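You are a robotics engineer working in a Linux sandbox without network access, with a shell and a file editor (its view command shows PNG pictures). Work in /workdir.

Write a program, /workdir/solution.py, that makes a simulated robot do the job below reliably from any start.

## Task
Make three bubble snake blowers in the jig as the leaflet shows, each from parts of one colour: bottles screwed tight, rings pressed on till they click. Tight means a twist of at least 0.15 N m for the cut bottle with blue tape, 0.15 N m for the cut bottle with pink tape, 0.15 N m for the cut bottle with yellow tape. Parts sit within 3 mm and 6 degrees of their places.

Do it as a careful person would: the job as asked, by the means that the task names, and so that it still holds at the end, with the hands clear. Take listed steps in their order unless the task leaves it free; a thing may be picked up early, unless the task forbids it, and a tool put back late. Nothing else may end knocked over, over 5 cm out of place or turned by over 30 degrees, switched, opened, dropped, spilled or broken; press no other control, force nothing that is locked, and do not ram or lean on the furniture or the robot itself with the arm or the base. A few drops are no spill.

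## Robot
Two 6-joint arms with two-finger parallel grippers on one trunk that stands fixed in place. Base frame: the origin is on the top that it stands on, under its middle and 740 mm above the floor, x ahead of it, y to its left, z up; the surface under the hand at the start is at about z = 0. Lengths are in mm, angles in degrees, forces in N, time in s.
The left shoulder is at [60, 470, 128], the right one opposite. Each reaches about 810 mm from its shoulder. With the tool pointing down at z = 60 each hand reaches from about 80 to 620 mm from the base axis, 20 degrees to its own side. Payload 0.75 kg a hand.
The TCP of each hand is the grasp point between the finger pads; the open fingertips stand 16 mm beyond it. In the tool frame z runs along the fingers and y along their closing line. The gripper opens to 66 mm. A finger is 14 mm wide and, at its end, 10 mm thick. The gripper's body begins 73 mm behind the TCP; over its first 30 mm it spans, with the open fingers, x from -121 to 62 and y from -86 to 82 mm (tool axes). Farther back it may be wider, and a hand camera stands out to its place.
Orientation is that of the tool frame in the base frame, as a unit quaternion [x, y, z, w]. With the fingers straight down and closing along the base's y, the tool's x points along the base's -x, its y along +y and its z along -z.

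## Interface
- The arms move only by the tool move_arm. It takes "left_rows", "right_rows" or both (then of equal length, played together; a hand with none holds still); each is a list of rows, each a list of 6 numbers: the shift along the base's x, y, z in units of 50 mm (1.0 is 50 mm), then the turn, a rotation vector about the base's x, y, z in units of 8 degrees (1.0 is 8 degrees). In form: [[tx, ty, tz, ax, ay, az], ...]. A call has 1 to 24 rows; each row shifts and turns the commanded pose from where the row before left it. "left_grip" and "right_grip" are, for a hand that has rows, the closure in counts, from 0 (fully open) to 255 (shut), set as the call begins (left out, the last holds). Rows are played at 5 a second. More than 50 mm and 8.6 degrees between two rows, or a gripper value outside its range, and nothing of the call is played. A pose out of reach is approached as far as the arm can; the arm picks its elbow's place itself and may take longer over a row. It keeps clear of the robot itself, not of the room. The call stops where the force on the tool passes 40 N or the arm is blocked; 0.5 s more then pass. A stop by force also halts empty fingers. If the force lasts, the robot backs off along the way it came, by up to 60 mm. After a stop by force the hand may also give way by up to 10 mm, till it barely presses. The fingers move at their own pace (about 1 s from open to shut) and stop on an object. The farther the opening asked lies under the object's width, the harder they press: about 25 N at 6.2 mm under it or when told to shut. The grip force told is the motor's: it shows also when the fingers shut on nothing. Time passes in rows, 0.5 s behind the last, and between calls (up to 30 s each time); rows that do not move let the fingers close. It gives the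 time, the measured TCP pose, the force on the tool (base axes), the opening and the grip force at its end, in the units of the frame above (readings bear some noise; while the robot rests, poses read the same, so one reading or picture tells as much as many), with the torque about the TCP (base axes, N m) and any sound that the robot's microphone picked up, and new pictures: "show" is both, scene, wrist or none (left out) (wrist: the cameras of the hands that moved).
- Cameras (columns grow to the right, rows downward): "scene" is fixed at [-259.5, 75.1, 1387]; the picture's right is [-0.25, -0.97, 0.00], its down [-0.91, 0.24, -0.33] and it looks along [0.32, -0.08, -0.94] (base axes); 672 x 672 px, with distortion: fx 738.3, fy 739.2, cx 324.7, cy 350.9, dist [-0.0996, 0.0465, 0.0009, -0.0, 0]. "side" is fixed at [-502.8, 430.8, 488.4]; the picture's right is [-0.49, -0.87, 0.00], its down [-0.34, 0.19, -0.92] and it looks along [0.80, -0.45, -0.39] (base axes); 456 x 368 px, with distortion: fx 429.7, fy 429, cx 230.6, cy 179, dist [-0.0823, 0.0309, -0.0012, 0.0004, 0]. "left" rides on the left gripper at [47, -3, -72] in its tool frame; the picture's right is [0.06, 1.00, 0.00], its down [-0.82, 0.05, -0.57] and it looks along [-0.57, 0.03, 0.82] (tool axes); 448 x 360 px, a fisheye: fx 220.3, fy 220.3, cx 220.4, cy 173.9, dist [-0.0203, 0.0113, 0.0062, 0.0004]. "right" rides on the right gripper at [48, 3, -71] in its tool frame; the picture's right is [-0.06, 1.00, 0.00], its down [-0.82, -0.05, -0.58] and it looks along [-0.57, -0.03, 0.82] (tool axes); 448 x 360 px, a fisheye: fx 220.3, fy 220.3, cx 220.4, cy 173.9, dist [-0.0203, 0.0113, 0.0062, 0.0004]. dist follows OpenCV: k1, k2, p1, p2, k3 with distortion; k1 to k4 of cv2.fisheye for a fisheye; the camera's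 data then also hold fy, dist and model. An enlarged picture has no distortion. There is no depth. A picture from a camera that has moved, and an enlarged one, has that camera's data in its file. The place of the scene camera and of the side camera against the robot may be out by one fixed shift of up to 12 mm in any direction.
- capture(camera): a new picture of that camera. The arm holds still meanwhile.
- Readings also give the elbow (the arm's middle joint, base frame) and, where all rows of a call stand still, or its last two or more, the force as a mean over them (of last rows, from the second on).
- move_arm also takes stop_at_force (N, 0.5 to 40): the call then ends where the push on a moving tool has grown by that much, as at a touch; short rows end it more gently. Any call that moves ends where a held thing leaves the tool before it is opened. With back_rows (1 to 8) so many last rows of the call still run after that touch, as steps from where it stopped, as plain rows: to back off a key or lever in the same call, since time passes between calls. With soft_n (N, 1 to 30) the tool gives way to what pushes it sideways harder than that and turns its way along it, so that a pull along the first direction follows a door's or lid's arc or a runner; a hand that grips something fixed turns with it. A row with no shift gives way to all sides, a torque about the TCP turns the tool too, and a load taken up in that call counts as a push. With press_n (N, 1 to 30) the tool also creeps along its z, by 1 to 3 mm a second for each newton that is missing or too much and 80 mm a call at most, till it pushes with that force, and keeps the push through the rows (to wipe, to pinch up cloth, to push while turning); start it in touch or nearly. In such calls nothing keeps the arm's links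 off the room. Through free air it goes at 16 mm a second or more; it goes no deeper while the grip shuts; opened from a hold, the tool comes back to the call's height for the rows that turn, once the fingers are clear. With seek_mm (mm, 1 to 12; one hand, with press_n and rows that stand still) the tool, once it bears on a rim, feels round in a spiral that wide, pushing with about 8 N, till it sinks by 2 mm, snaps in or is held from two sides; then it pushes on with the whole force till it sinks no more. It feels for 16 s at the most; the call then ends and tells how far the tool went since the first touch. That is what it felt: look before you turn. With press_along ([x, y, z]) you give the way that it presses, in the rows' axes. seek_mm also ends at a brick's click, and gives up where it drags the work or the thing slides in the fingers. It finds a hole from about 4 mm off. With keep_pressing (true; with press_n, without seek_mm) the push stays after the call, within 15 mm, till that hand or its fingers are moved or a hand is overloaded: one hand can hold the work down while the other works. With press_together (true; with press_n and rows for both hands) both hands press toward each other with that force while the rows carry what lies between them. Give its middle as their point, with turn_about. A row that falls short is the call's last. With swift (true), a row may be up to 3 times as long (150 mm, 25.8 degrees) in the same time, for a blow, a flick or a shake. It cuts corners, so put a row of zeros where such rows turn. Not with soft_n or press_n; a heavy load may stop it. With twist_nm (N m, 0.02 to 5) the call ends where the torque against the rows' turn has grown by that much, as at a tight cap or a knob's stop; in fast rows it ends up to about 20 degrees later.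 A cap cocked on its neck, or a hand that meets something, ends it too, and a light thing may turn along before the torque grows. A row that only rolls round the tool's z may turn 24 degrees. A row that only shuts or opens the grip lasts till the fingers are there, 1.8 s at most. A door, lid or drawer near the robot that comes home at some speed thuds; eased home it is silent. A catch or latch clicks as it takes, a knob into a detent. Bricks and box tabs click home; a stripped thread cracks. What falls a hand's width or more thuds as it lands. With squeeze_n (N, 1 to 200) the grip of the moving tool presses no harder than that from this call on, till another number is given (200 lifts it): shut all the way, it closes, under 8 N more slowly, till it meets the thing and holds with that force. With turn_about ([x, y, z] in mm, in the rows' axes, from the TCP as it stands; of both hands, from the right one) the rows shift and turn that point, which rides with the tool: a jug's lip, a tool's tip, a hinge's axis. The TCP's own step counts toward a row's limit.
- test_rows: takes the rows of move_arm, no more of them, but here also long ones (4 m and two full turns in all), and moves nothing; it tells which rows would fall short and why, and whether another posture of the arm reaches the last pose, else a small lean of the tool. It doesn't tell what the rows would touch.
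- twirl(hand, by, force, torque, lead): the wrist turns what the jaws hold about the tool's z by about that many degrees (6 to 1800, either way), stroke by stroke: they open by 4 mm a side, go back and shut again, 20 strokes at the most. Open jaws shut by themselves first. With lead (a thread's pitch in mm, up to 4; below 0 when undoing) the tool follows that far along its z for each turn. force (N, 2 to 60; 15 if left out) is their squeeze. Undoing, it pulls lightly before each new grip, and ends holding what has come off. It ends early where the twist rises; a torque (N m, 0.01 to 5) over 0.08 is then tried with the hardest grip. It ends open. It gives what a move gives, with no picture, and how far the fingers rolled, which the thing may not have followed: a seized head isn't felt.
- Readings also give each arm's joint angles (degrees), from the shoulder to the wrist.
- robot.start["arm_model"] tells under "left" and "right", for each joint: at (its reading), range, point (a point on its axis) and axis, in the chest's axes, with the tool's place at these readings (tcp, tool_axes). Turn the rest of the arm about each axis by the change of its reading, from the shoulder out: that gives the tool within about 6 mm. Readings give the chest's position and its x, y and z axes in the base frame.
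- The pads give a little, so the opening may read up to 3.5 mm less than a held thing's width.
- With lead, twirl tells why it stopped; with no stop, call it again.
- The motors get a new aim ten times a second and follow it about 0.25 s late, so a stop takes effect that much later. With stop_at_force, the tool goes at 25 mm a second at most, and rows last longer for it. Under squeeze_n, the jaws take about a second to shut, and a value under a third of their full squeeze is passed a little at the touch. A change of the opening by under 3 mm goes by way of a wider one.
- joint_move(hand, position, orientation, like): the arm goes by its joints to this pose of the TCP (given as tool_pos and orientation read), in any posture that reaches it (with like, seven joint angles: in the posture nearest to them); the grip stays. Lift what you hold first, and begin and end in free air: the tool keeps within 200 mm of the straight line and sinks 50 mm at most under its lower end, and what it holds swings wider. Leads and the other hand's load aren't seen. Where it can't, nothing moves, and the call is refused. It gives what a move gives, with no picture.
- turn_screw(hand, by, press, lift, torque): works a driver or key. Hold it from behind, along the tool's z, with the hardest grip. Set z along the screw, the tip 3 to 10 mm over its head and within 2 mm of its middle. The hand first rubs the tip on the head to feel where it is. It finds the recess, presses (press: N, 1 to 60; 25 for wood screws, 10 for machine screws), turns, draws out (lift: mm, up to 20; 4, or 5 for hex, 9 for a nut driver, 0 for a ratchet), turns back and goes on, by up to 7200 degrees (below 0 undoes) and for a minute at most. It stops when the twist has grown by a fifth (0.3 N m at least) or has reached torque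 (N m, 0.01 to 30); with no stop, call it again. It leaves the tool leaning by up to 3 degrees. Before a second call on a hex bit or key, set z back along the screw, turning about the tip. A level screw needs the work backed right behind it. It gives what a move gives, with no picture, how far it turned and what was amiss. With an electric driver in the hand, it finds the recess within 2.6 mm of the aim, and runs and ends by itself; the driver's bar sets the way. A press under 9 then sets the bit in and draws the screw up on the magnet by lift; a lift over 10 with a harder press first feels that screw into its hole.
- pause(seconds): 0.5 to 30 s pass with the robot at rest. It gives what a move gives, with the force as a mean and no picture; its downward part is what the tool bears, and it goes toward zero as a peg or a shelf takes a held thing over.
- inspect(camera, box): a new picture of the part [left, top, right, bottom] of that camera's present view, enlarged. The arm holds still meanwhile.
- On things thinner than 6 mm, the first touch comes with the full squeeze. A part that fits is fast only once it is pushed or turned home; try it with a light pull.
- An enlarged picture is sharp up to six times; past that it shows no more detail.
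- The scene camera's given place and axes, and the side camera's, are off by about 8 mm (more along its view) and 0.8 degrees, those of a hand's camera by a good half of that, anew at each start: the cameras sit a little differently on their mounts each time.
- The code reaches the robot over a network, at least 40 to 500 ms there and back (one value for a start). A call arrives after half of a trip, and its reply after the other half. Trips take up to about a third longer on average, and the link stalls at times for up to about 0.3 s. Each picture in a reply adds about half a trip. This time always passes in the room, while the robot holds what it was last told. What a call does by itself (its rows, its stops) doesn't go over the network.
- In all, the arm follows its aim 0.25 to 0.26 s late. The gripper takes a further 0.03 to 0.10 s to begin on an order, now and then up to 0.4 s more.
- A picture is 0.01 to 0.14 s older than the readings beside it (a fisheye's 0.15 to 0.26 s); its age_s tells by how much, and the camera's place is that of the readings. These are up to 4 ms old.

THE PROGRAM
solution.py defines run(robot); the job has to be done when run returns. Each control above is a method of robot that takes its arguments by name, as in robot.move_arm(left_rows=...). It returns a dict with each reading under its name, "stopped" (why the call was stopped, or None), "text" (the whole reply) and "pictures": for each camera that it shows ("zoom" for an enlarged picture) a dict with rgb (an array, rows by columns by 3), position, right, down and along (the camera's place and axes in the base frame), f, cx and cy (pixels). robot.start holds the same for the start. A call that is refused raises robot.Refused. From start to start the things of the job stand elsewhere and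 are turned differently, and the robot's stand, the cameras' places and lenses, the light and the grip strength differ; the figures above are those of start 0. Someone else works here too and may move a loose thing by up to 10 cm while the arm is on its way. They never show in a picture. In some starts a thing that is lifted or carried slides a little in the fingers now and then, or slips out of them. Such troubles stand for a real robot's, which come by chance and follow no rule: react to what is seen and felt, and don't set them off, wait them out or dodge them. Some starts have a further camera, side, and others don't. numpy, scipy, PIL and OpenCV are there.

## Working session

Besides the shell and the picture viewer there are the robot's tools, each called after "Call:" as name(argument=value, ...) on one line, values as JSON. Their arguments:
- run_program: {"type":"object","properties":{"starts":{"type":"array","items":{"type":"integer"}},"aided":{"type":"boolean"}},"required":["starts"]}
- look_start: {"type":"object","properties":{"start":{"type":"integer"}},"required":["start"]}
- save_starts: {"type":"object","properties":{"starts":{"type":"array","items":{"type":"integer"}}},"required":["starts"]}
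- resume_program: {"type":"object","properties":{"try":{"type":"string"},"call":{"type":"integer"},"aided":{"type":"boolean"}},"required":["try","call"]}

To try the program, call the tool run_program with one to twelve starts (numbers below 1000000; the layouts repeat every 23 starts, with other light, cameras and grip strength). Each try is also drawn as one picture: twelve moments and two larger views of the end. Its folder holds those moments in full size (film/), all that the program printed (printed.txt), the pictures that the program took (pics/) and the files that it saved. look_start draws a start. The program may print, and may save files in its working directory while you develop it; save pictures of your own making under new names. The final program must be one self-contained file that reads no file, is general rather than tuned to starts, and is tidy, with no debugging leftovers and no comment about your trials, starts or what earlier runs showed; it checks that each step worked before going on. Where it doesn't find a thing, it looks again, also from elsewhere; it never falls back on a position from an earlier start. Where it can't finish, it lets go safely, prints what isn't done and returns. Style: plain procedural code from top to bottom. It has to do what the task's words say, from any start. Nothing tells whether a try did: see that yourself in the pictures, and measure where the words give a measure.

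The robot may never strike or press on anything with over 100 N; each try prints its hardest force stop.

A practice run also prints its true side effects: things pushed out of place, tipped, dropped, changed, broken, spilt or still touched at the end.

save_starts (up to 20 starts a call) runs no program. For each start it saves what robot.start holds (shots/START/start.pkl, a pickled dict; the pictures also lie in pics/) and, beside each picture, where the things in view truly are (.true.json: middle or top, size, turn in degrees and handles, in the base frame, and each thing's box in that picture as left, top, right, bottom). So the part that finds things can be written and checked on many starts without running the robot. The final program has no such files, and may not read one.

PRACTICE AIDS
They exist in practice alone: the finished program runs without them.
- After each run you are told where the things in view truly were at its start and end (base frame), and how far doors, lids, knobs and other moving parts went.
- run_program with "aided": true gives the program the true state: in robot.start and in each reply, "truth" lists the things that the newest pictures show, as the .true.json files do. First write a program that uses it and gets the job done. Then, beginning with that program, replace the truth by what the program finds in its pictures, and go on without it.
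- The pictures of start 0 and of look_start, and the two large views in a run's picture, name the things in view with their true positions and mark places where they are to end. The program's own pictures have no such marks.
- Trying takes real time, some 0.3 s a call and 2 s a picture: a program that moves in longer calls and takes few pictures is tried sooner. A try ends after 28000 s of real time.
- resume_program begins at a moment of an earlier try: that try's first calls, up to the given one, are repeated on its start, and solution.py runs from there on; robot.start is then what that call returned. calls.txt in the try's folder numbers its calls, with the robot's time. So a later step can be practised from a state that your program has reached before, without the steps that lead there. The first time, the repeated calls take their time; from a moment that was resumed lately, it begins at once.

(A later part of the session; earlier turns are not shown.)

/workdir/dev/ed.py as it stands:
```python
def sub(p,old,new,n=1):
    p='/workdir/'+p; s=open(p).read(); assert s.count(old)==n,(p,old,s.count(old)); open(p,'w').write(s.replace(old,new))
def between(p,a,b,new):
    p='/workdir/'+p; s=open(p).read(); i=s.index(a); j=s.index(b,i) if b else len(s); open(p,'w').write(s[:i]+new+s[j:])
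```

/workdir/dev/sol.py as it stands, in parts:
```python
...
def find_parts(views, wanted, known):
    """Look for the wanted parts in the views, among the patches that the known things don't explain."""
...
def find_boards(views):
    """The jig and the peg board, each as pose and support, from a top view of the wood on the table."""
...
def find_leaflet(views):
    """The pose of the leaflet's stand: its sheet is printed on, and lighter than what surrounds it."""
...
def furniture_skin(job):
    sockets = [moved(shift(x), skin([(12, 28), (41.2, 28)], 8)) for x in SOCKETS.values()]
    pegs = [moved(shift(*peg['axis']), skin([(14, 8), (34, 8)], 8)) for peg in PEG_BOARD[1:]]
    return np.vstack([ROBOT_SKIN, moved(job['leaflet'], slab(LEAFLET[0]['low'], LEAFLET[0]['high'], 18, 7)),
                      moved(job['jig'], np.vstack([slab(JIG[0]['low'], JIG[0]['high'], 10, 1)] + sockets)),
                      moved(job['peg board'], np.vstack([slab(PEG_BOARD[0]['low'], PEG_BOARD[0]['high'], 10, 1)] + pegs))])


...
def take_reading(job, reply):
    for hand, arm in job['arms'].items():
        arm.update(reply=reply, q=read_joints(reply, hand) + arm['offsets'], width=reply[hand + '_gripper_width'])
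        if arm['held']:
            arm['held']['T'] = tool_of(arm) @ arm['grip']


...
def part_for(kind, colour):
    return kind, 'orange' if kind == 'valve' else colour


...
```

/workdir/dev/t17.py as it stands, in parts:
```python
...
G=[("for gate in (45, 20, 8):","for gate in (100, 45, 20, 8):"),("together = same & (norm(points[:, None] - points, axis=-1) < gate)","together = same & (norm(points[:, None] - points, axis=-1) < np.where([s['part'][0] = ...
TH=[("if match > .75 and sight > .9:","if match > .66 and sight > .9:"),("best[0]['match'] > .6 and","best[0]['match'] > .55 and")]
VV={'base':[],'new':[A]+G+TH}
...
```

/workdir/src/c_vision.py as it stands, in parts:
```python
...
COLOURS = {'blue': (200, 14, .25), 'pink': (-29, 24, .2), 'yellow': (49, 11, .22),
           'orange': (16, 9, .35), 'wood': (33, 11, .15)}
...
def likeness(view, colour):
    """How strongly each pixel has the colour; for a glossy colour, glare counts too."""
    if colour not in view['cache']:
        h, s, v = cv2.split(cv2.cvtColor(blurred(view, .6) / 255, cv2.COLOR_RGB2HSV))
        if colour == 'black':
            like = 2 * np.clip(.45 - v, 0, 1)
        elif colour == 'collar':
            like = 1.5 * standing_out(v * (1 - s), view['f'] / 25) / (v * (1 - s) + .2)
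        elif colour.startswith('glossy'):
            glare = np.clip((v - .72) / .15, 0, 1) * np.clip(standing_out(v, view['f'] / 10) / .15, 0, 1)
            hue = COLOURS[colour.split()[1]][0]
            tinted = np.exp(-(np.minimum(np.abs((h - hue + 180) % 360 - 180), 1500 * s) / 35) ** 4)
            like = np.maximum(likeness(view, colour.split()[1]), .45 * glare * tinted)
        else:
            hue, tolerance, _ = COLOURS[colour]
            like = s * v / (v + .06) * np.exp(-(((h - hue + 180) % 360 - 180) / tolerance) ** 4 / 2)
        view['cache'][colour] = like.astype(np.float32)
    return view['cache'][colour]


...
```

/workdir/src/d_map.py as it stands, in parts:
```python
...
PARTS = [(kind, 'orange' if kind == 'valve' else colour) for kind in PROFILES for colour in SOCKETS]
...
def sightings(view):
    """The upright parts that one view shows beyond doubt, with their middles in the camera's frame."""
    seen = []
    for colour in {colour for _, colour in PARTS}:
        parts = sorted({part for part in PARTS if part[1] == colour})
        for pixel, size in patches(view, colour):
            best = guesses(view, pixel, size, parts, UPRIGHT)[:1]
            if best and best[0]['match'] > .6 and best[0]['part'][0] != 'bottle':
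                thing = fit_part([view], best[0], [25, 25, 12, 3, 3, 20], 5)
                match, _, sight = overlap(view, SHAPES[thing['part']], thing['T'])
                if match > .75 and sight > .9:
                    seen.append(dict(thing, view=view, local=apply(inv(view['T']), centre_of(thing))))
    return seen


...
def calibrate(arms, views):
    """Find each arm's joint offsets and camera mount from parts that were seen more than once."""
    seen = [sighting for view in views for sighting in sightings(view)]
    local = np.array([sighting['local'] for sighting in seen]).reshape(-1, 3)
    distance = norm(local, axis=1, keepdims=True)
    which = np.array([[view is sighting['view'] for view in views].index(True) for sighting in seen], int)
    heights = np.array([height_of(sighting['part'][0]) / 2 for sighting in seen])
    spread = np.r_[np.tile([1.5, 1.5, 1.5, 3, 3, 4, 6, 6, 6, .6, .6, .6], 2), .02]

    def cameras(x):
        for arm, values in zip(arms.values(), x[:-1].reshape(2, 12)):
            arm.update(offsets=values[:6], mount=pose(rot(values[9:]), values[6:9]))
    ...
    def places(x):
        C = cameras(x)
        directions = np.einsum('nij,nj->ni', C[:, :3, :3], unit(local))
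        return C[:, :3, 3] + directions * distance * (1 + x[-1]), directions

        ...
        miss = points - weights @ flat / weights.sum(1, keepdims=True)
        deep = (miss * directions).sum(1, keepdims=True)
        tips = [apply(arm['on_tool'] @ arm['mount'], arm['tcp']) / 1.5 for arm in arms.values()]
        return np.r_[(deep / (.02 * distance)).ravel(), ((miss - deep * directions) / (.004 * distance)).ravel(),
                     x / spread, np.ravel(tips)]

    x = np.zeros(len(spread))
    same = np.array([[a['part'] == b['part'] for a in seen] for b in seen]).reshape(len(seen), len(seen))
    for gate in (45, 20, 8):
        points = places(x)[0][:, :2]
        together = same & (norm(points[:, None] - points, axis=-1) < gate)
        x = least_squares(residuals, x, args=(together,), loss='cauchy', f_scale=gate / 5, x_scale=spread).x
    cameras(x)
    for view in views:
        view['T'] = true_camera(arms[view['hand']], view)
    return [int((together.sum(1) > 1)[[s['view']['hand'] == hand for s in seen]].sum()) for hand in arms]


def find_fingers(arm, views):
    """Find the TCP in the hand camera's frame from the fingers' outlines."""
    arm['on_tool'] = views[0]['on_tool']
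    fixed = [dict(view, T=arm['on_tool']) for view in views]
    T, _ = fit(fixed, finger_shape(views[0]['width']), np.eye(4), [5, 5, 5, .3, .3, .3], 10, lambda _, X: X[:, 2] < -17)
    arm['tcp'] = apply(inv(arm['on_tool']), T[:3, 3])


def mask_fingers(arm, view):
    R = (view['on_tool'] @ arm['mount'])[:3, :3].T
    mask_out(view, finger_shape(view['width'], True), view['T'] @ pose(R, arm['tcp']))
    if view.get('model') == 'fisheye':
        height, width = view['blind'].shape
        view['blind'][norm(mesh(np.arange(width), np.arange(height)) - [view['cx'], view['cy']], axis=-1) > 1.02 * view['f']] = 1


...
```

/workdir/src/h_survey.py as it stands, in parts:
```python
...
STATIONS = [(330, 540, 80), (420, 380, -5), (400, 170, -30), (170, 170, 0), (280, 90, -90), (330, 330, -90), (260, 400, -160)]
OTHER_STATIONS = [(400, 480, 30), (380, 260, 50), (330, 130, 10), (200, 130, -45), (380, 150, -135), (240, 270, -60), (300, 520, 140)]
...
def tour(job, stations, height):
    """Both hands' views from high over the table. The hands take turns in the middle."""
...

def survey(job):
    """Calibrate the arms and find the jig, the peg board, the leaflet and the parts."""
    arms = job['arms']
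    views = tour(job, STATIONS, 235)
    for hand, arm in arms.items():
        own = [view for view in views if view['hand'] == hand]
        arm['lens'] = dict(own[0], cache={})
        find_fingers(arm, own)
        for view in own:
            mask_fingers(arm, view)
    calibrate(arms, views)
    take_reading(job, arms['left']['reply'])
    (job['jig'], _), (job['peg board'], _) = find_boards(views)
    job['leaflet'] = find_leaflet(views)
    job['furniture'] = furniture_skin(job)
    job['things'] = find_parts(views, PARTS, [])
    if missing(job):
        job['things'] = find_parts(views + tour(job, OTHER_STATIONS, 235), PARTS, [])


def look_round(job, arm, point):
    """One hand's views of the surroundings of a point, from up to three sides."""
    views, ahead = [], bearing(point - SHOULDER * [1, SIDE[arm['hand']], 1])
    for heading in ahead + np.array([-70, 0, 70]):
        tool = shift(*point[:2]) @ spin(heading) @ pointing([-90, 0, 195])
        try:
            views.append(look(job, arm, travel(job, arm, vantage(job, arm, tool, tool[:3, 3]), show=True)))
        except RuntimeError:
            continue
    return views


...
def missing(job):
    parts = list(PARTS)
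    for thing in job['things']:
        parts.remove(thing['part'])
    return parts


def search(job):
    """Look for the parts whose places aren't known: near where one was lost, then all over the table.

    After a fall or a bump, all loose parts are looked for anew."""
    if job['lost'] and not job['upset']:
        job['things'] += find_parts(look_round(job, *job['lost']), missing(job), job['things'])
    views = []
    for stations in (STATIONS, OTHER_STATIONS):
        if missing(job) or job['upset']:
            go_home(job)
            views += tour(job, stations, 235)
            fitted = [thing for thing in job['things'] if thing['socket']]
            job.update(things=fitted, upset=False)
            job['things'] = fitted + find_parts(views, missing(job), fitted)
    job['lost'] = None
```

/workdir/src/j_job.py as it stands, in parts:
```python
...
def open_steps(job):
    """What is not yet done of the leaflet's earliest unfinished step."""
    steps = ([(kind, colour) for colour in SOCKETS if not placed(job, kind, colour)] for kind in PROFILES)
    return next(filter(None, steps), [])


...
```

```bash
cd /workdir && paste tmp/a.txt <(cut -d' ' -f2- tmp/b.txt)
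```

```text
start44 [0, 25] [ 1. -0.] None [1.2 1.5]	[4, 28] [-4.  3.] [5.  7.9] [4.9 7.5]
start0 [22, 31] [2. 3.] [2.1 4.1] [1.6 2.9]	[22, 34] [2. 3.] [2.  4.3] [1.6 2.9]
start10 [19, 13] [ 2. -1.] [1.6 2.7] [1.5 2.5]	[21, 18] [ 2. -1.] [1.5 2.5] [1.8 2.6]
start2 [25, 17] [-4. -0.] [1.5 2.2] [2.4 3.9]	[27, 21] [-4.  0.] [2.  2.9] [1.9 3.6]
start3 [20, 18] [-0. -2.] [0.9 2.1] [2.2 7.2]	[20, 23] [-0. -2.] [1.  2.1] [2.5 7.2]
start5 [13, 20] [2. 2.] [1.4 4.8] [1.4 9.3]	[14, 22] [2. 2.] [1.4 5.2] [1.9 9. ]
start8 [25, 17] [ 0. -0.] [1.5 2. ] [1.8 2.2]	[27, 23] [ 0. -0.] [1.5 2.4] [1.8 2.5]
start12 [17, 13] [-5.  2.] [1.1 2.3] [1.4 2.6]	[19, 16] [-5.  1.] [1.3 1.7] [1.1 2.8]
start14 [20, 13] [-10.   0.] [1.6 3.4] [0.9 1.8]	[21, 14] [-9.  1.] [1.8 3.5] [0.7 1.4]
start16 [14, 19] [ 0. -2.] [1.6 1.6] [1.6 2.3]	[16, 22] [ 0. -1.] [2.2 3.1] [1.8 2.6]
start17 [21, 20] [8. 0.] [1.3 2.2] [1.5 2.4]	[22, 24] [7. 0.] [1.4 2.5] [1.9 2.6]
start18 [16, 24] [-4.  5.] [1.6 3.5] [4.7 6.1]	[16, 25] [-4.  5.] [2.4 3.7] [4.5 5.9]
start22 [18, 15] [ 3. -2.] [1.5 3.9] [2.8 4.6]	[21, 16] [ 3. -2.] [1.3 4.9] [2.7 4.4]
start24 [13, 23] [7. 2.] [1.7 3.1] [1.1 2.8]	[13, 27] [6. 2.] [1.9 4. ] [1.3 2.5]
start26 [23, 19] [ 0. -2.] [1.4 2.1] [2.3 7.2]	[23, 22] [ 0. -2.] [1.4 2.1] [2.5 7.3]
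start27 [14, 17] [-2. -3.] [3.6 5.6] [2.  2.3]	[15, 23] [-5. -0.] [1.4 2.5] [1.2 1.5]
start30 [23, 18] [-4.  0.] [2.1 4.4] [1.6 3.5]	[23, 18] [-4.  0.] [2.1 4.4] [1.6 3.5]
start32 [16, 22] [-3.  0.] [1. 2.] [0.9 1.8]	[16, 25] [-3.  0.] [1. 2.] [1.  1.7]
start36 [18, 16] [ 2. -4.] [4.9 6.3] [4.6 8.4]	[19, 20] [ 2. -3.] [4.7 7.3] [5.1 8.9]
start38 [23, 13] [-5. -0.] [1.4 2.3] [1.3 2.2]	[23, 18] [-5. -0.] [1.6 2.5] [1.3 2.2]
start42 [20, 15] [-2.  0.] [1.1 1.9] [1. 2.]	[21, 15] [-2.  0.] [1.1 1.9] [1.  1.9]
start23 [22, 28] [2. 3.] [1.8 4. ] [1.5 3. ]	[22, 28] [2. 3.] [1.7 4. ] [1.6 3. ]
start25 [25, 18] [-2.  0.] [1.9 3.9] [3.4 3.9]	[25, 21] [-2.  0.] [1.8 4.3] [3.  3.7]
start28 [13, 16] [1. 1.] [1.6 5. ] [2.2 7.2]	[13, 20] [1. 1.] [1.6 5. ] [2.3 7.9]
start29 [12, 26] [-3.  1.] [1.2 2.2] [1.2 2. ]	[15, 26] [-4.  1.] [1.6 2.4] [0.8 1.8]
start31 [27, 21] [ 1. -2.] [1.4 2.2] [2.2 2.9]	[29, 23] [ 0. -2.] [1.6 2.2] [1.7 2.5]
start34 [21, 12] [-2. -1.] [1.1 2.4] [2.3 3.5]	[21, 15] [-2. -0.] [1.3 2.7] [1.5 1.7]
start43 [18, 16] [-3. -0.] [1.8 3.7] [1.4 3.5]	[21, 21] [-3.  0.] [1.4 3. ] [2. 5.]
```

```bash
cd /workdir && python3 - <<'E'
import sys; sys.path.insert(0,'dev')
from ed import *
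sub('src/c_vision.py','''            hue, tolerance, _ = COLOURS[colour]
            like =''','''            hue, tolerance, _ = COLOURS[colour]
            tolerance = tolerance + 10 * ((v > .97) & (s > .3))  # overexposure shifts the hue
            like =''',1)
sub('src/d_map.py',"if match > .75 and sight > .9:","if match > .66 and sight > .9:",1)
sub('src/d_map.py',"best[0]['match'] > .6 and","best[0]['match'] > .55 and",1)
sub('src/d_map.py','''    for gate in (45, 20, 8):
        points = places(x)[0][:, :2]
        together = same & (norm(points[:, None] - points, axis=-1) < gate)
''','''    widest = [30 if PARTS.count(sighting['part']) > 1 else np.inf for sighting in seen]
    for gate in (100, 45, 20, 8):
        points = places(x)[0][:, :2]
        together = same & (norm(points[:, None] - points, axis=-1) < np.minimum(gate, widest))
''',1)
sub('src/d_map.py','''    """Find each arm's joint offsets and camera mount from parts that were seen more than once."""''','''    """Find each arm's joint offsets and camera mount from parts that were seen more than once.

    Gives the number of sightings that each arm's result rests on."""''',1)
between('src/h_survey.py','def survey(job):','def look_round','''def survey(job):
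    """Calibrate the arms and find the parts, the jig, the peg board and the leaflet."""
    arms = job['arms']
    views = tour(job, STATIONS, 235)
    for hand, arm in arms.items():
        own = [view for view in views if view['hand'] == hand]
        arm['lens'] = dict(own[0], cache={})
        find_fingers(arm, own)
        for view in own:
            mask_fingers(arm, view)
    for stations in (OTHER_STATIONS, None):
        counts = calibrate(arms, views)
        take_reading(job, arms['left']['reply'])
        job['things'] = find_parts(views, PARTS, [])
        if stations is None or min(counts) >= 10 and not missing(job):
            break
        views += tour(job, stations, 235)
    (job['jig'], _), (job['peg board'], _) = find_boards(views)
    job['leaflet'] = find_leaflet(views)
    job['furniture'] = furniture_skin(job)


''')
sub('src/j_job.py','''    if missing(job) or job['upset']:
        search(job)
''','''    if job['lost'] or job['upset'] or any(part_for(*step) in missing(job) for step in open_steps(job)):
        search(job)
''',1)
E
sed -n 28,58p src/h_survey.py; cat dev/ed.py; python3 build.py dev/harness.py; grep -l "left the tool\|slipped" runs/0[23]*/log.txt; grep -n "PLAN\|PRINT\|FOUND\|left the tool" runs/031_start43/log.txt | cut -c1-200 | head -20
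```

```text
        if pair:
            views += [look(job, arm, reply) for arm in job['arms'].values()]
    return views


def survey(job):
    """Calibrate the arms and find the parts, the jig, the peg board and the leaflet."""
    arms = job['arms']
    views = tour(job, STATIONS, 235)
    for hand, arm in arms.items():
        own = [view for view in views if view['hand'] == hand]
        arm['lens'] = dict(own[0], cache={})
        find_fingers(arm, own)
        for view in own:
            mask_fingers(arm, view)
    for stations in (OTHER_STATIONS, None):
        counts = calibrate(arms, views)
        take_reading(job, arms['left']['reply'])
        job['things'] = find_parts(views, PARTS, [])
        if stations is None or min(counts) >= 10 and not missing(job):
            break
        views += tour(job, stations, 235)
    (job['jig'], _), (job['peg board'], _) = find_boards(views)
    job['leaflet'] = find_leaflet(views)
    job['furniture'] = furniture_skin(job)


def look_round(job, arm, point):
    """One hand's views of the surroundings of a point, from up to three sides."""
    views, ahead = [], bearing(point - SHOULDER * [1, SIDE[arm['hand']], 1])
    for heading in ahead + np.array([-70, 0, 70]):
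def sub(p,old,new,n=1):
    p='/workdir/'+p; s=open(p).read(); assert s.count(old)==n,(p,old,s.count(old)); open(p,'w').write(s.replace(old,new))
def between(p,a,b,new):
    p='/workdir/'+p; s=open(p).read(); i=s.index(a); j=s.index(b,i) if b else len(s); open(p,'w').write(s[:i]+new+s[j:])
runs/025_start0/log.txt
runs/025_start10/log.txt
runs/025_start3/log.txt
runs/026_start14/log.txt
runs/031_start43/log.txt
11:    FOUND of 15: pink hood [ 418. -128.   11.] l0 m1.75; blue hood [177. -40.  11.] l0 m1.73; orange valve [363. 120.  14.] l0 m1.70; yellow hood [ 440. -481.    9.] l0 m1.70; orange valve [212.  9
13:    PLAN ('mouthpiece', 'blue') at [514.5 315.1  -1. ] lean [0. 0.] yaw -13.0 cost 5.6 left tilt 15 socket blue -> [301.8 104.4  12.2] lean [0.  0.1] yaw -90.3 cpu 85
28:#20 88s travel<sight_seat  left_rows=12  | [333.5  83.4 120.1] F[-1  0  0] Tq[-0.02, 0.06, 0.02] w0.0 g14 STOP stopped in row 12 (left hand): the held thing left the tool; the commanded pose is now
29:PRINT stopped in row 12 (left hand): the held thing left the tool; the commanded pose is now the measured one
45:    FOUND of 15: pink hood [ 418. -128.   10.] l0 m1.76; orange valve [363. 120.  14.] l0 m1.71; blue hood [177. -40.  10.] l0 m1.71; yellow hood [ 439. -480.   10.] l0 m1.71; yellow mouthpiece [ 8
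47:    PLAN ('mouthpiece', 'yellow') at [ 89.3 264.5   1.2] lean [0. 0.] yaw 12.8 cost 6.0 left tilt 30 socket yellow -> [ 300.6 -105.6   12.5] lean [0.  0.1] yaw 89.7 cpu 155
100:    PLAN ('mouthpiece', 'pink') at [234.7 407.1  -1. ] lean [0. 0.] yaw 9.6 cost 6.2 left tilt 15 socket pink -> [301.2  -0.6  12.3] lean [0.  0.1] yaw -150.3 cpu 160
146:    PLAN ('mouthpiece', 'blue') at [434.8  21.7  19.5] lean [53.4 20.8] yaw -52.7 cost 18.2 right tilt 30 socket None -> [ 398.2 -300.    23.5] lean [57.1  0. ] yaw 180.0 cpu 178
157:PRINT the blue mouthpiece is not where it was
167:    FOUND of 1: blue mouthpiece [445.  93.  21.] l91 m1.47
169:    PLAN ('mouthpiece', 'blue') at [427.8 106.7  21.3] lean [ 45.7 -34.5] yaw 81.0 cost 14.8 left tilt 14 socket None -> [109.1 138.9  23.5] lean [ 28.5 -49.4] yaw 120.0 cpu 197
214:    PLAN ('mouthpiece', 'blue') at [106.9 141.5  19.3] lean [ 28.7 -49.6] yaw 26.1 cost 10.0 left tilt 30 socket blue -> [301.8 104.4  12.2] lean [0.  0.1] yaw -150.3 cpu 200
230:#159 393s travel<sight_seat  left_rows=24  | [199.   70.4 111.2] F[ 4 -6  0] Tq[0.06, 0.16, -0.07] w0.3 g22 STOP stopped in row 9 (left hand): the held thing left the tool; the commanded pose is n
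231:PRINT stopped in row 9 (left hand): the held thing left the tool; the commanded pose is now the measured one
247:    FOUND of 13: yellow hood [ 440. -481.    8.] l0 m1.73; pink hood [ 418. -128.   10.] l0 m1.73; blue hood [177. -39.  10.] l0 m1.72; orange valve [363. 120.  14.] l0 m1.70; orange valve [212.  
249:    PLAN ('mouthpiece', 'blue') at [136.   53.5  18.3] lean [ 40.7 -40.3] yaw 45.2 cost 12.5 left tilt 30 socket blue -> [301.8 104.4  12.2] lean [0.  0.1] yaw 29.7 cpu 258
297:    PLAN ('valve', 'orange') at [211.9  97.9  -0.3] lean [0. 0.] yaw -0.4 cost 2.0 left tilt 0 socket blue -> [301.8 104.5  42.2] lean [0.  0.1] yaw 9.7 cpu 267
347:    PLAN ('valve', 'orange') at [363.3 120.2   1.2] lean [0. 0.] yaw -0.2 cost 2.3 left tilt 0 socket pink -> [301.2  -0.5  42.3] lean [0.  0.1] yaw -70.3 cpu 275
397:    PLAN ('valve', 'orange') at [249.2 268.4   0.6] lean [0. 0.] yaw 0.2 cost 4.9 left tilt 30 socket yellow -> [ 300.6 -105.5   42.5] lean [0.  0.1] yaw -150.3 cpu 281
447:    PLAN ('bottle', 'pink') at [345.9 289.2  12.7] lean [0. 0.] yaw 11.1 cost 5.9 left tilt 0 socket pink -> [301.2  -0.5  44. ] lean [0.  0.1] yaw 109.7 cpu 289
```

```bash
cd /workdir && for r in 025_start0 025_start10 025_start3 026_start14; do echo $r; grep -n "PLAN\|left the tool\|slipped" runs/$r/log.txt | grep -B1 "left the tool\|slipped" | grep -v PRINT | cut -c1-170; done; sed -n 13,28p runs/031_start43/log.txt | cut -c1-220;  sed -n 214,230p runs/031_start43/log.txt | cut -c1-220; cat dev/slides.py
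```

```text
025_start0
238:    PLAN ('bottle', 'blue') at [487.7 260.1  -1.1] lean [0. 0.] yaw -0.0 cost 2.2 left tilt 0 socket blue -> [307.    6.5  43.7] lean [0. 0.] yaw -30.8 cpu 75
279:    PLAN ('bottle', 'blue') at [239.6 163.4   1. ] lean [0. 0.] yaw -39.5 cost 2.1 left tilt 0 socket blue -> [306.2   7.   43.8] lean [0. 0.] yaw -29.8 cpu 83
025_start10
240:    PLAN ('bottle', 'blue') at [397.   85.   -0.9] lean [0. 0.] yaw 3.9 cost 2.0 left tilt 0 socket blue -> [307.1 103.7  42.4] lean [0. 0.] yaw 9.3 cpu 135
281:    PLAN ('bottle', 'blue') at [164.3 -12.4  -1.1] lean [0. 0.] yaw -19.8 cost 2.0 left tilt 0 socket blue -> [305.8 103.9  43.5] lean [0. 0.] yaw 9.7 cpu 141
320:    PLAN ('bottle', 'blue') at [164.2 -14.   -1.4] lean [0. 0.] yaw -19.9 cost 2.0 left tilt 0 socket blue -> [306.1 103.9  43.1] lean [0. 0.] yaw 9.7 cpu 147
373:    PLAN ('bottle', 'blue') at [162.3  -8.4  -1.1] lean [0. 0.] yaw -19.7 cost 2.0 left tilt 0 socket blue -> [306.1 103.9  43.5] lean [0. 0.] yaw 9.6 cpu 154
417:    PLAN ('bottle', 'blue') at [164.4 -12.3  -1. ] lean [0. 0.] yaw -19.7 cost 2.0 left tilt 0 socket blue -> [306.2 103.7  43.4] lean [0. 0.] yaw 9.8 cpu 160
460:    PLAN ('bottle', 'blue') at [163.2 -13.3  -1.4] lean [0. 0.] yaw -19.1 cost 2.0 left tilt 0 socket blue -> [306.1 104.3  42.8] lean [0. 0.] yaw 9.8 cpu 166
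506:    PLAN ('bottle', 'blue') at [163.6 -11.3  -1.5] lean [0. 0.] yaw -19.8 cost 2.0 left tilt 0 socket blue -> [305.8 103.9  42.8] lean [0. 0.] yaw 9.8 cpu 173
555:    PLAN ('bottle', 'blue') at [162.4 -10.8  -1.4] lean [0. 0.] yaw -20.2 cost 2.0 left tilt 0 socket blue -> [305.8 103.8  43.8] lean [0. 0.] yaw 9.8 cpu 179
025_start3
266:    PLAN ('bottle', 'blue') at [ 83.1 126.2  24.6] lean [52.6 22.7] yaw 26.3 cost 12.1 left tilt 31 socket None -> [405. 420.   0.] lean [0. 0.] yaw 40.0 cpu 162
--
641:    PLAN ('bottle', 'blue') at [226.  165.9  -0.1] lean [0. 0.] yaw -179.7 cost 2.0 left tilt 0 socket blue -> [305.   51.2  43.4] lean [0. 0.] yaw -169.7 cpu 442
681:    PLAN ('bottle', 'blue') at [118.4 139.3   0.5] lean [0. 0.] yaw 160.4 cost 2.0 left tilt 0 socket blue -> [302.6  51.2  46.8] lean [0. 0.] yaw -170.4 cpu 445
727:    PLAN ('bottle', 'blue') at [119.6 136.2   0.2] lean [0. 0.] yaw 160.4 cost 2.0 left tilt 0 socket blue -> [302.7  50.9  45. ] lean [0. 0.] yaw -170.6 cpu 447
768:    PLAN ('bottle', 'blue') at [118.3 134.5   0.2] lean [0. 0.] yaw 161.5 cost 2.0 left tilt 0 socket blue -> [303.   51.3  44.7] lean [0. 0.] yaw -170.7 cpu 450
813:    PLAN ('bottle', 'blue') at [116.4 136.7   0.4] lean [0. 0.] yaw 160.6 cost 2.0 left tilt 0 socket blue -> [302.5  51.3  47.8] lean [0. 0.] yaw -170.2 cpu 453
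859:    PLAN ('bottle', 'blue') at [118.  137.6   0.2] lean [0. 0.] yaw 160.9 cost 2.0 left tilt 0 socket blue -> [302.9  51.5  47.8] lean [0. 0.] yaw -170.3 cpu 457
899:    PLAN ('bottle', 'blue') at [118.7 137.    0.1] lean [0. 0.] yaw 160.6 cost 2.0 left tilt 0 socket blue -> [302.7  51.3  44.6] lean [0. 0.] yaw -170.6 cpu 459
026_start14
129:    PLAN ('mouthpiece', 'yellow') at [146.5 309.5  -1.1] lean [0. 0.] yaw -15.1 cost 4.9 left tilt 15 socket yellow -> [ 295.5 -104.1   12.4] lean [-0.   0.1] yaw 90.
158:#118 217s settle<bring_over  left_rows=5  | [ 238.5 -142.7   92.8] F[-2 11 -2] Tq[-0.23, 0.01, 0.01] w12.7 g0 STOP stopped in row 5 (left hand): the held thing left t
    PLAN ('mouthpiece', 'blue') at [514.5 315.1  -1. ] lean [0. 0.] yaw -13.0 cost 5.6 left tilt 15 socket blue -> [301.8 104.4  12.2] lean [0.  0.1] yaw -90.3 cpu 85
#10 71s set_fingers<pick  left_rows=1 squeeze_n=200 left_grip=49  | [269.8 482.2 254.1] F[3 0 1] Tq[-0.05, 0.15, -0.03] w53.0 g0  
#11 75s travel<pick  left_rows=11  | [517.7 317.4 115.9] F[-4  1  1] Tq[0.08, 0.17, -0.04] w53.0 g0  
#12 76s travel<pick  left_rows=2  | [515.4 315.8 102.5] F[-2  0  2] Tq[0.1, -0.01, 0.01] w53.0 g0  
    travel miss [-0.9 -1.3  1.1]
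#13 76s zoom<find_closely  left_rows=1  | [515.  316.4 100.7] F[-4  0  0] Tq[-0.07, -0.16, 0.02] w53.0 g0  
#14 76s zoom<find_closely inspect camera=left   
    fit0014 pick mouthpiece-blue ok n2 sup 0.49 match 0.88 moved [-0.3  1.7 -0.3] [-0.4 -0.1 -1.9] -> [514.2 316.8  -1.3] lean [-0.1  0.4] yaw -14.9 TRUE [515 316  22] tilt 0 err [-0.8  0.9 -1.4]
#15 78s settle<pick  left_rows=2  | [514.3 320.2  89. ] F[0 0 4] Tq[0.1, 0.17, 0.0] w53.0 g0  
    settle miss [-1.6  0.6 -0.1] [0.  0.7 0.1]
#16 80s settle<pick  left_rows=4  | [515.2 321.8  56.3] F[1 0 3] Tq[0.06, 0.13, 0.02] w53.0 g0  
#17 80s settle<pick  left_rows=1  | [516.3 321.6  50.3] F[1 0 3] Tq[0.08, 0.11, -0.01] w53.0 g0  
    settle miss [-0.2  0.4 -2.8] [ 0.1  0.1 -0.1]
#18 82s set_fingers<take_hold  left_rows=1 squeeze_n=20 left_grip=255  | [515.8 321.   49.2] F[-1  0  5] Tq[0.02, 0.2, -0.01] w33.9 g18  
#19 84s lift<pick  left_rows=7  | [512.2 319.   91.6] F[ 1  0 -5] Tq[0.03, -0.21, 0.02] w33.9 g18  
#20 88s travel<sight_seat  left_rows=12  | [333.5  83.4 120.1] F[-1  0  0] Tq[-0.02, 0.06, 0.02] w0.0 g14 STOP stopped in row 12 (left hand): the held thing left the tool; the commanded pose is now the measured one 
    PLAN ('mouthpiece', 'blue') at [106.9 141.5  19.3] lean [ 28.7 -49.6] yaw 26.1 cost 10.0 left tilt 30 socket blue -> [301.8 104.4  12.2] lean [0.  0.1] yaw -150.3 cpu 200
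#148 378s set_fingers<pick  left_rows=1 squeeze_n=200 left_grip=49  | [126.4 105.9  72.5] F[ 0  0 -3] Tq[-0.14, -0.02, 0.03] w52.7 g0  
#149 380s travel<pick  left_rows=9  | [128.1  92.4  93.6] F[-3  7  0] Tq[-0.12, -0.1, 0.02] w52.7 g0  
#150 381s travel<pick  left_rows=2  | [127.2  95.6  80.6] F[ 0 -1  3] Tq[0.13, 0.12, -0.03] w52.7 g0  
    travel miss [-0.2  0.8  1.5]
#151 382s zoom<find_closely  left_rows=1  | [127.2  95.7  80.3] F[ 0 -1  2] Tq[0.13, 0.16, -0.03] w52.7 g0  
#152 382s zoom<find_closely inspect camera=left   
    fit0152 pick mouthpiece-blue ok n2 sup 0.53 match 0.97 moved [-0.3  0.7 -0.1] [-0.4  0.3 -0. ] -> [106.6 142.3  19.2] lean [ 28.7 -49.6] yaw 4.2 TRUE [121 120  19] tilt 90 err [-3.5  3.3  0.3]
#153 384s settle<pick  left_rows=2  | [126.9  96.2  67. ] F[1 0 2] Tq[0.17, -0.03, -0.07] w52.7 g0  
    settle miss [-0.5  0.9  0. ] [ 0.8  0.  -0.3]
#154 385s settle<pick  left_rows=4  | [126.3  97.6  36.4] F[1 0 2] Tq[0.16, 0.01, -0.08] w52.7 g0  
#155 386s settle<pick  left_rows=1  | [127.3  96.2  30. ] F[-2  6  1] Tq[0.13, -0.02, -0.03] w52.7 g0  
#156 387s settle<pick  left_rows=1  | [128.4  94.5  29.7] F[ 1 -4 -3] Tq[0.09, 0.11, 0.03] w52.7 g0  
    settle miss [ 0.9 -0.4 -1.2] [-0.1 -0.2  0.1]
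#157 388s set_fingers<take_hold  left_rows=1 squeeze_n=20 left_grip=255  | [128.9  93.1  31.1] F[ 1 -5  0] Tq[0.11, 0.15, 0.01] w34.1 g18  
#158 390s lift<pick  left_rows=6  | [129.   94.3  76.8] F[ 0 -1 -5] Tq[-0.15, -0.04, 0.01] w34.1 g18  
#159 393s travel<sight_seat  left_rows=24  | [199.   70.4 111.2] F[ 4 -6  0] Tq[0.06, 0.16, -0.07] w0.3 g22 STOP stopped in row 9 (left hand): the held thing left the tool; the commanded pose is now the measured one 
import re,glob,sys,numpy as np
for f in sorted(glob.glob('/workdir/runs/%s/log.txt'%sys.argv[1])):
    L=open(f).read().split('\n')
    for i,l in enumerate(L):
        m=re.search(r'(fit\d+) measure_in_hand (\S+) (\w+) .* moved \[([^\]]*)\] \[([^\]]*)\]',l)
        if m:
            v=np.r_[np.array(m[4].split(),float),np.array(m[5].split(),float)]
            if m[3]!='ok' or np.linalg.norm(v[:3])>(7 if 'bottle' in m[2] else 5) or np.linalg.norm(v[3:5])>6: print(f.split('/')[-2],l.strip()[:60],v.round(1),l[l.find('TRUE'):])
```

Call:
run_program(starts=[200,201,202,203,204,205,206,207,208,209,210,211])

```text
start 200: the simulator could not run this start; take another

start 201: the simulator could not run this start; take another

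start 202: the simulator could not run this start; take another

start 203: the simulator could not run this start; take another

start 204: the simulator could not run this start; take another

start 205: the program ran to its end; ended at 1353 s after 693 calls; force stops 0; side effects: none; picture: runs/035_start205/film.png
truly, at the start (base frame, mm): blue mouthpiece middle [236.0, 19.0, 22.0], turned -15.0 degrees; one-way valve middle [360.0, -208.0, 13.0], turned 31.0 degrees; blue terry hood middle [202.0, -459.0, 11.0], turned -45.0 degrees; pink mouthpiece middle [150.0, 333.0, 22.0], turned -21.0 degrees; one-way valve middle [161.0, 179.0, 13.0], turned -119.0 degrees; pink terry hood middle [138.0, -614.0, 11.0], turned 67.0 degrees; yellow mouthpiece middle [178.0, -207.0, 22.0], turned 23.0 degrees; one-way valve middle [176.0, 115.0, 13.0], turned 98.0 degrees; yellow terry hood middle [349.0, -495.0, 11.0], turned 36.0 degrees; cut bottle with blue tape middle [305.0, 435.0, 24.0], turned 18.0 degrees; blue clamp ring middle [548.0, -397.0, 7.0], turned -172.0 degrees; cut bottle with pink tape middle [497.0, 240.0, 58.0], turned 102.0 degrees; pink clamp ring middle [462.0, -251.0, 7.0], turned 171.0 degrees; cut bottle with yellow tape middle [443.0, 66.0, 58.0], turned 58.0 degrees; yellow clamp ring middle [339.0, -343.0, 7.0], turned -15.0 degrees; peg board middle [356.0, 204.0, 17.0], turned -72.0 degrees
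truly, at the end (base frame, mm): blue mouthpiece middle [305.0, 5.0, 35.0], turned -32.0 degrees; one-way valve middle [304.0, -206.0, 56.0], turned 81.0 degrees; blue terry hood middle [305.0, 4.0, 152.0], turned -125.0 degrees; pink mouthpiece middle [305.0, -100.0, 35.0], turned -152.0 degrees; one-way valve middle [305.0, -100.0, 56.0], turned -156.0 degrees; pink terry hood middle [305.0, -101.0, 152.0], turned 145.0 degrees; yellow mouthpiece middle [305.0, -205.0, 35.0], turned 28.0 degrees; one-way valve middle [304.0, 6.0, 56.0], turned 106.0 degrees; yellow terry hood middle [305.0, -205.0, 152.0], turned 83.0 degrees; cut bottle with blue tape middle [305.0, 5.0, 103.0], turned 122.0 degrees; blue clamp ring middle [305.0, 5.0, 158.0], turned -121.0 degrees; cut bottle with pink tape middle [305.0, -100.0, 103.0], turned 147.0 degrees; pink clamp ring middle [305.0, -100.0, 158.0], turned -172.0 degrees; cut bottle with yellow tape middle [305.0, -205.0, 103.0], turned 94.0 degrees; yellow clamp ring middle [305.0, -205.0, 158.0], turned 14.0 degrees; peg board middle [356.0, 204.0, 17.0], turned -72.0 degrees
1352s All three blowers are assembled.

start 206: the simulator could not run this start; take another

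start 207: the simulator could not run this start; take another

start 208: the simulator could not run this start; take another

start 209: the program ran to its end; ended at 1412 s after 640 calls; force stops 0; side effects: none; picture: runs/035_start209/film.png
truly, at the start (base frame, mm): blue mouthpiece middle [142.0, 155.0, 22.0], turned 162.0 degrees; one-way valve middle [342.0, 324.0, 13.0], turned 67.0 degrees; blue terry hood middle [211.0, -27.0, 11.0], turned 4.0 degrees; pink mouthpiece middle [166.0, 233.0, 22.0], turned -68.0 degrees; one-way valve middle [206.0, 528.0, 13.0], turned -51.0 degrees; pink terry hood middle [440.0, -137.0, 11.0], turned 89.0 degrees; yellow mouthpiece middle [233.0, 152.0, 22.0], turned 77.0 degrees; one-way valve middle [262.0, 525.0, 13.0], turned -147.0 degrees; yellow terry hood middle [218.0, -198.0, 11.0], turned -137.0 degrees; cut bottle with blue tape middle [364.0, -33.0, 58.0], turned 57.0 degrees; blue clamp ring middle [434.0, -246.0, 7.0], turned 123.0 degrees; cut bottle with pink tape middle [362.0, 118.0, 58.0], turned -162.0 degrees; pink clamp ring middle [274.0, -294.0, 7.0], turned -149.0 degrees; cut bottle with yellow tape middle [233.0, 316.0, 58.0], turned -56.0 degrees; yellow clamp ring middle [216.0, -444.0, 7.0], turned 150.0 degrees; peg board middle [415.0, 390.0, 17.0], turned -90.0 degrees
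truly, at the end (base frame, mm): blue mouthpiece middle [305.0, 205.0, 35.0], turned 148.0 degrees; one-way valve middle [305.0, -4.0, 56.0], turned 58.0 degrees; blue terry hood middle [305.0, 205.0, 152.0], turned -10.0 degrees; pink mouthpiece middle [305.0, 100.0, 35.0], turned 27.0 degrees; one-way valve middle [306.0, 100.0, 56.0], turned 159.0 degrees; pink terry hood middle [305.0, 99.0, 152.0], turned 125.0 degrees; yellow mouthpiece middle [305.0, -5.0, 35.0], turned 30.0 degrees; one-way valve middle [304.0, 205.0, 56.0], turned 139.0 degrees; yellow terry hood middle [305.0, -5.0, 152.0], turned -138.0 degrees; cut bottle with blue tape middle [305.0, 205.0, 103.0], turned 176.0 degrees; blue clamp ring middle [305.0, 205.0, 158.0], turned -172.0 degrees; cut bottle with pink tape middle [305.0, 100.0, 103.0], turned -52.0 degrees; pink clamp ring middle [305.0, 100.0, 158.0], turned 77.0 degrees; cut bottle with yellow tape middle [305.0, -5.0, 103.0], turned 42.0 degrees; yellow clamp ring middle [305.0, -5.0, 158.0], turned -15.0 degrees; peg board middle [415.0, 390.0, 17.0], turned -90.0 degrees
1412s All three blowers are assembled.

start 210: the simulator could not run this start; take another

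start 211: the program ran to its end; ended at 1115 s after 337 calls; force stops 0; side effects: none; picture: runs/035_start211/film.png
truly, at the start (base frame, mm): blue mouthpiece middle [167.0, -47.0, 22.0], turned 74.0 degrees; one-way valve middle [41.0, 181.0, 13.0], turned -116.0 degrees; blue terry hood middle [207.0, -151.0, 11.0], turned 175.0 degrees; pink mouthpiece middle [116.0, 91.0, 22.0], turned -57.0 degrees; one-way valve middle [215.0, 515.0, 13.0], turned -65.0 degrees; pink terry hood middle [416.0, -133.0, 11.0], turned 105.0 degrees; yellow mouthpiece middle [356.0, 159.0, 20.0], turned -169.0 degrees; one-way valve middle [222.0, 222.0, 13.0], turned 46.0 degrees; yellow terry hood middle [250.0, -507.0, 11.0], turned 159.0 degrees; cut bottle with blue tape middle [246.0, 10.0, 58.0], turned -150.0 degrees; blue clamp ring middle [435.0, 10.0, 7.0], turned 107.0 degrees; cut bottle with pink tape middle [199.0, 385.0, 58.0], turned -116.0 degrees; pink clamp ring middle [249.0, -389.0, 7.0], turned -16.0 degrees; cut bottle with yellow tape middle [391.0, 89.0, 58.0], turned 86.0 degrees; yellow clamp ring middle [114.0, -153.0, 7.0], turned 38.0 degrees; peg board middle [415.0, 290.0, 17.0], turned -90.0 degrees
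truly, at the end (base frame, mm): blue mouthpiece middle [305.0, 105.0, 35.0], turned 30.0 degrees; one-way valve middle [305.0, 0.0, 56.0], turned -21.0 degrees; blue terry hood middle [207.0, -151.0, 11.0], turned 175.0 degrees; pink mouthpiece middle [305.0, -1.0, 35.0], turned -150.0 degrees; one-way valve middle [305.0, -103.0, 56.0], turned -56.0 degrees; pink terry hood middle [416.0, -133.0, 11.0], turned 105.0 degrees; yellow mouthpiece middle [305.0, -105.0, 35.0], turned -150.0 degrees; one-way valve middle [305.0, 107.0, 56.0], turned 50.0 degrees; yellow terry hood middle [250.0, -507.0, 11.0], turned 159.0 degrees; cut bottle with blue tape middle [246.0, 10.0, 58.0], turned -150.0 degrees; blue clamp ring middle [435.0, 10.0, 7.0], turned 107.0 degrees; cut bottle with pink tape middle [199.0, 385.0, 58.0], turned -116.0 degrees; pink clamp ring middle [249.0, -389.0, 7.0], turned -16.0 degrees; cut bottle with yellow tape middle [391.0, 89.0, 58.0], turned 86.0 degrees; yellow clamp ring middle [114.0, -153.0, 7.0], turned 38.0 degrees; peg board middle [415.0, 290.0, 17.0], turned -90.0 degrees
352s the orange valve does not sit right
468s the fingers did not close on the orange valve
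700s no way to fit a valve
836s no way to fit a valve
976s no way to fit a valve
1115s no way to fit a valve
1115s Not done: pink valve, blue bottle, pink bottle, yellow bottle, blue hood, pink hood, yellow hood, blue ring, pink ring, yellow ring
```

```bash
cd /workdir; ls -d runs/03[2-9]*; free -m; df -h . | tail -1; for d in runs/035*; do echo $d $(ls $d | wc -l) $(tail -1 $d/log.txt 2>/dev/null | cut -c1-100); done; grep -n "valve" runs/035_start211/log.txt | grep -v FOUND | cut -c1-230
```

```text
runs/035_start200
runs/035_start201
runs/035_start202
runs/035_start203
runs/035_start204
runs/035_start205
runs/035_start206
runs/035_start207
runs/035_start208
runs/035_start209
runs/035_start210
runs/035_start211
               total        used        free      shared  buff/cache   available
Mem:            3987         361        3265          13         590        3625
Swap:              0           0           0
/dev/vda        252G  4.9G   77G   7% /
runs/035_start200 9 fit0024 pick mouthpiece-pink ok n2 sup 0.49 match 0.95 moved [1.1 0.8 1.5] [-0.2 0.2 0.1] -> [
runs/035_start201 79 fit0307 measure_in_hand bottle-blue ok n22 sup 0.16 match 0.16 moved [ 0.2 5.9 -1.9] [ 2.5 -0.5
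runs/035_start202 73 PLAN ('bottle', 'pink') at [210. 384.9 -1.9] lean [0. 0.] yaw 0.0 cost 6.0 left tilt 0 socket
runs/035_start203 13 PLAN ('mouthpiece', 'pink') at [333. 220. -1.2] lean [0. 0.] yaw -9.7 cost 5.6 left tilt 15 s
runs/035_start204 71 fit0276 pick bottle-blue ok n10 sup 0.25 match 0.46 moved [-2.1 3.3 -1.3] [0.4 2.3 1.6] -> [286
runs/035_start205 171 PRINT All three blowers are assembled.
runs/035_start206 7 PLAN ('mouthpiece', 'yellow') at [328.4 623.9 -2.4] lean [0. 0.] yaw 17.5 cost 5.7 left tilt 15
runs/035_start207 73 fit0265 pick bottle-blue ok n10 sup 0.20 match 0.33 moved [-0.4 -2. 1.3] [-0.8 -0.2 -0.5] -> [
runs/035_start208 81 fit0299 measure_in_hand bottle-blue ok n22 sup 0.22 match 0.12 moved [ 0.7 3.2 -1.6] [ 1.1 -0.4
runs/035_start209 157 PRINT All three blowers are assembled.
runs/035_start210 37 fit0132 pick mouthpiece-pink ok n2 sup 0.50 match 0.90 moved [ 0.3 -1. 0.5] [ 0.1 0. -0.1] -
runs/035_start211 85 PRINT Not done: pink valve, blue bottle, pink bottle, yellow bottle, blue hood, pink hood, yellow ho
203:    PLAN ('valve', 'orange') at [218.4 223.1  -0.2] lean [0. 0.] yaw 7.2 cost 2.0 left tilt 0 socket blue -> [301.2 104.8  42.3] lean [-0. -0.] yaw 10.1 cpu 102
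210:    fit0147 pick valve-orange ok n2 sup 0.59 match 0.91 moved [ 0.  -2.1  1.4] [-1.  -1.2 -1.1] -> [218.4 221.    1.2] lean [-1.2  1. ] yaw 6.1 
231:    fit0162 measure_in_hand valve-orange ok n2 sup 0.65 match 0.88 moved [-0.3  2.4 -0.2] [0.5 1.4 0. ] -> [299.7 107.8  85.4] lean [0.9 0.1] yaw 10.1 
249:    fit0176 stays_at valve-orange ok n2 sup 0.68 match 0.77 moved [ 2.2 -1.6 -5.7] [-1.2 -0.9  0. ] -> [302.8 104.2  37.7] lean [-0.9  1.2] yaw 10.2 
250:    STAYS True orange valve
252:    PLAN ('valve', 'orange') at [ 35.4 180.7  -0.4] lean [0. 0.] yaw -1.3 cost 2.3 left tilt 0 socket pink -> [301.4  -0.2  42.2] lean [-0. -0.] yaw 90.1 cpu 107
259:    fit0181 pick valve-orange ok n2 sup 0.62 match 0.89 moved [ 0.3 -2.4  2.5] [-1.6 -0.2 -0.1] -> [ 35.7 178.3   2.1] lean [-0.2  1.6] yaw -1.4 
279:    fit0195 measure_in_hand valve-orange ok n2 sup 0.70 match 0.82 moved [ 1.3  0.5 -1. ] [-0.7  0.6  0. ] -> [299.4   2.6  69.9] lean [ 1.3 -0.5] yaw 89.8 
294:    fit0206 stays_at valve-orange NONE n10 sup 0.20 match 0.43 moved [-0.8  1.9  0.1] [-0.1  0.6 -0.6] -> [299.4   2.8  43.8] lean [0.6 0. ] yaw 89.5 
295:    STAYS False orange valve
296:PRINT the orange valve does not sit right
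298:    PLAN ('valve', 'orange') at [209.7 517.3   1.4] lean [0. 0.] yaw 0.8 cost 5.3 left tilt 30 socket yellow -> [ 301.7 -105.2   42.2] lean [-0. -0.] yaw 10.1 cpu 117
306:    fit0212 pick valve-orange ok n2 sup 0.50 match 0.92 moved [ 0.8 -0.2 -0.1] [-0.   0.   1.3] -> [210.5 517.1   1.2] lean [0. 0.] yaw 2.1 
327:    fit0227 measure_in_hand valve-orange ok n2 sup 0.56 match 0.89 moved [ 1.2 -0.4 -1.8] [-1.9  0.  -0.2] -> [ 301.2 -105.3   72.9] lean [0.7 1.5] yaw 10.1 
343:    fit0239 stays_at valve-orange ok n10 sup 0.40 match 0.65 moved [-0.5  2.7  2. ] [-0.2 -0.1 -0. ] -> [ 300.  -103.6   46.4] lean [-0.1  0.2] yaw 10.1 
344:    STAYS True orange valve
346:    PLAN ('valve', 'orange') at [301.4  -0.2  42.2] lean [-0. -0.] yaw 90.1 cost 5.6 left tilt 0 socket pink -> [301.4  -0.2  42.2] lean [-0. -0.] yaw 70.1 cpu 124
353:    fit0244 pick valve-orange ok n10 sup 0.33 match 0.89 moved [-6.2  0.3 -1.9] [-1.4  3.2 -0. ] -> [295.2   0.1  40.3] lean [3.2 1.3] yaw 90.2 
363:PRINT the fingers did not close on the orange valve
402:PRINT no way to fit a valve
426:PRINT no way to fit a valve
450:PRINT no way to fit a valve
474:PRINT no way to fit a valve
475:PRINT Not done: pink valve, blue bottle, pink bottle, yellow bottle, blue hood, pink hood, yellow hood, blue ring, pink ring, yellow ring
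```

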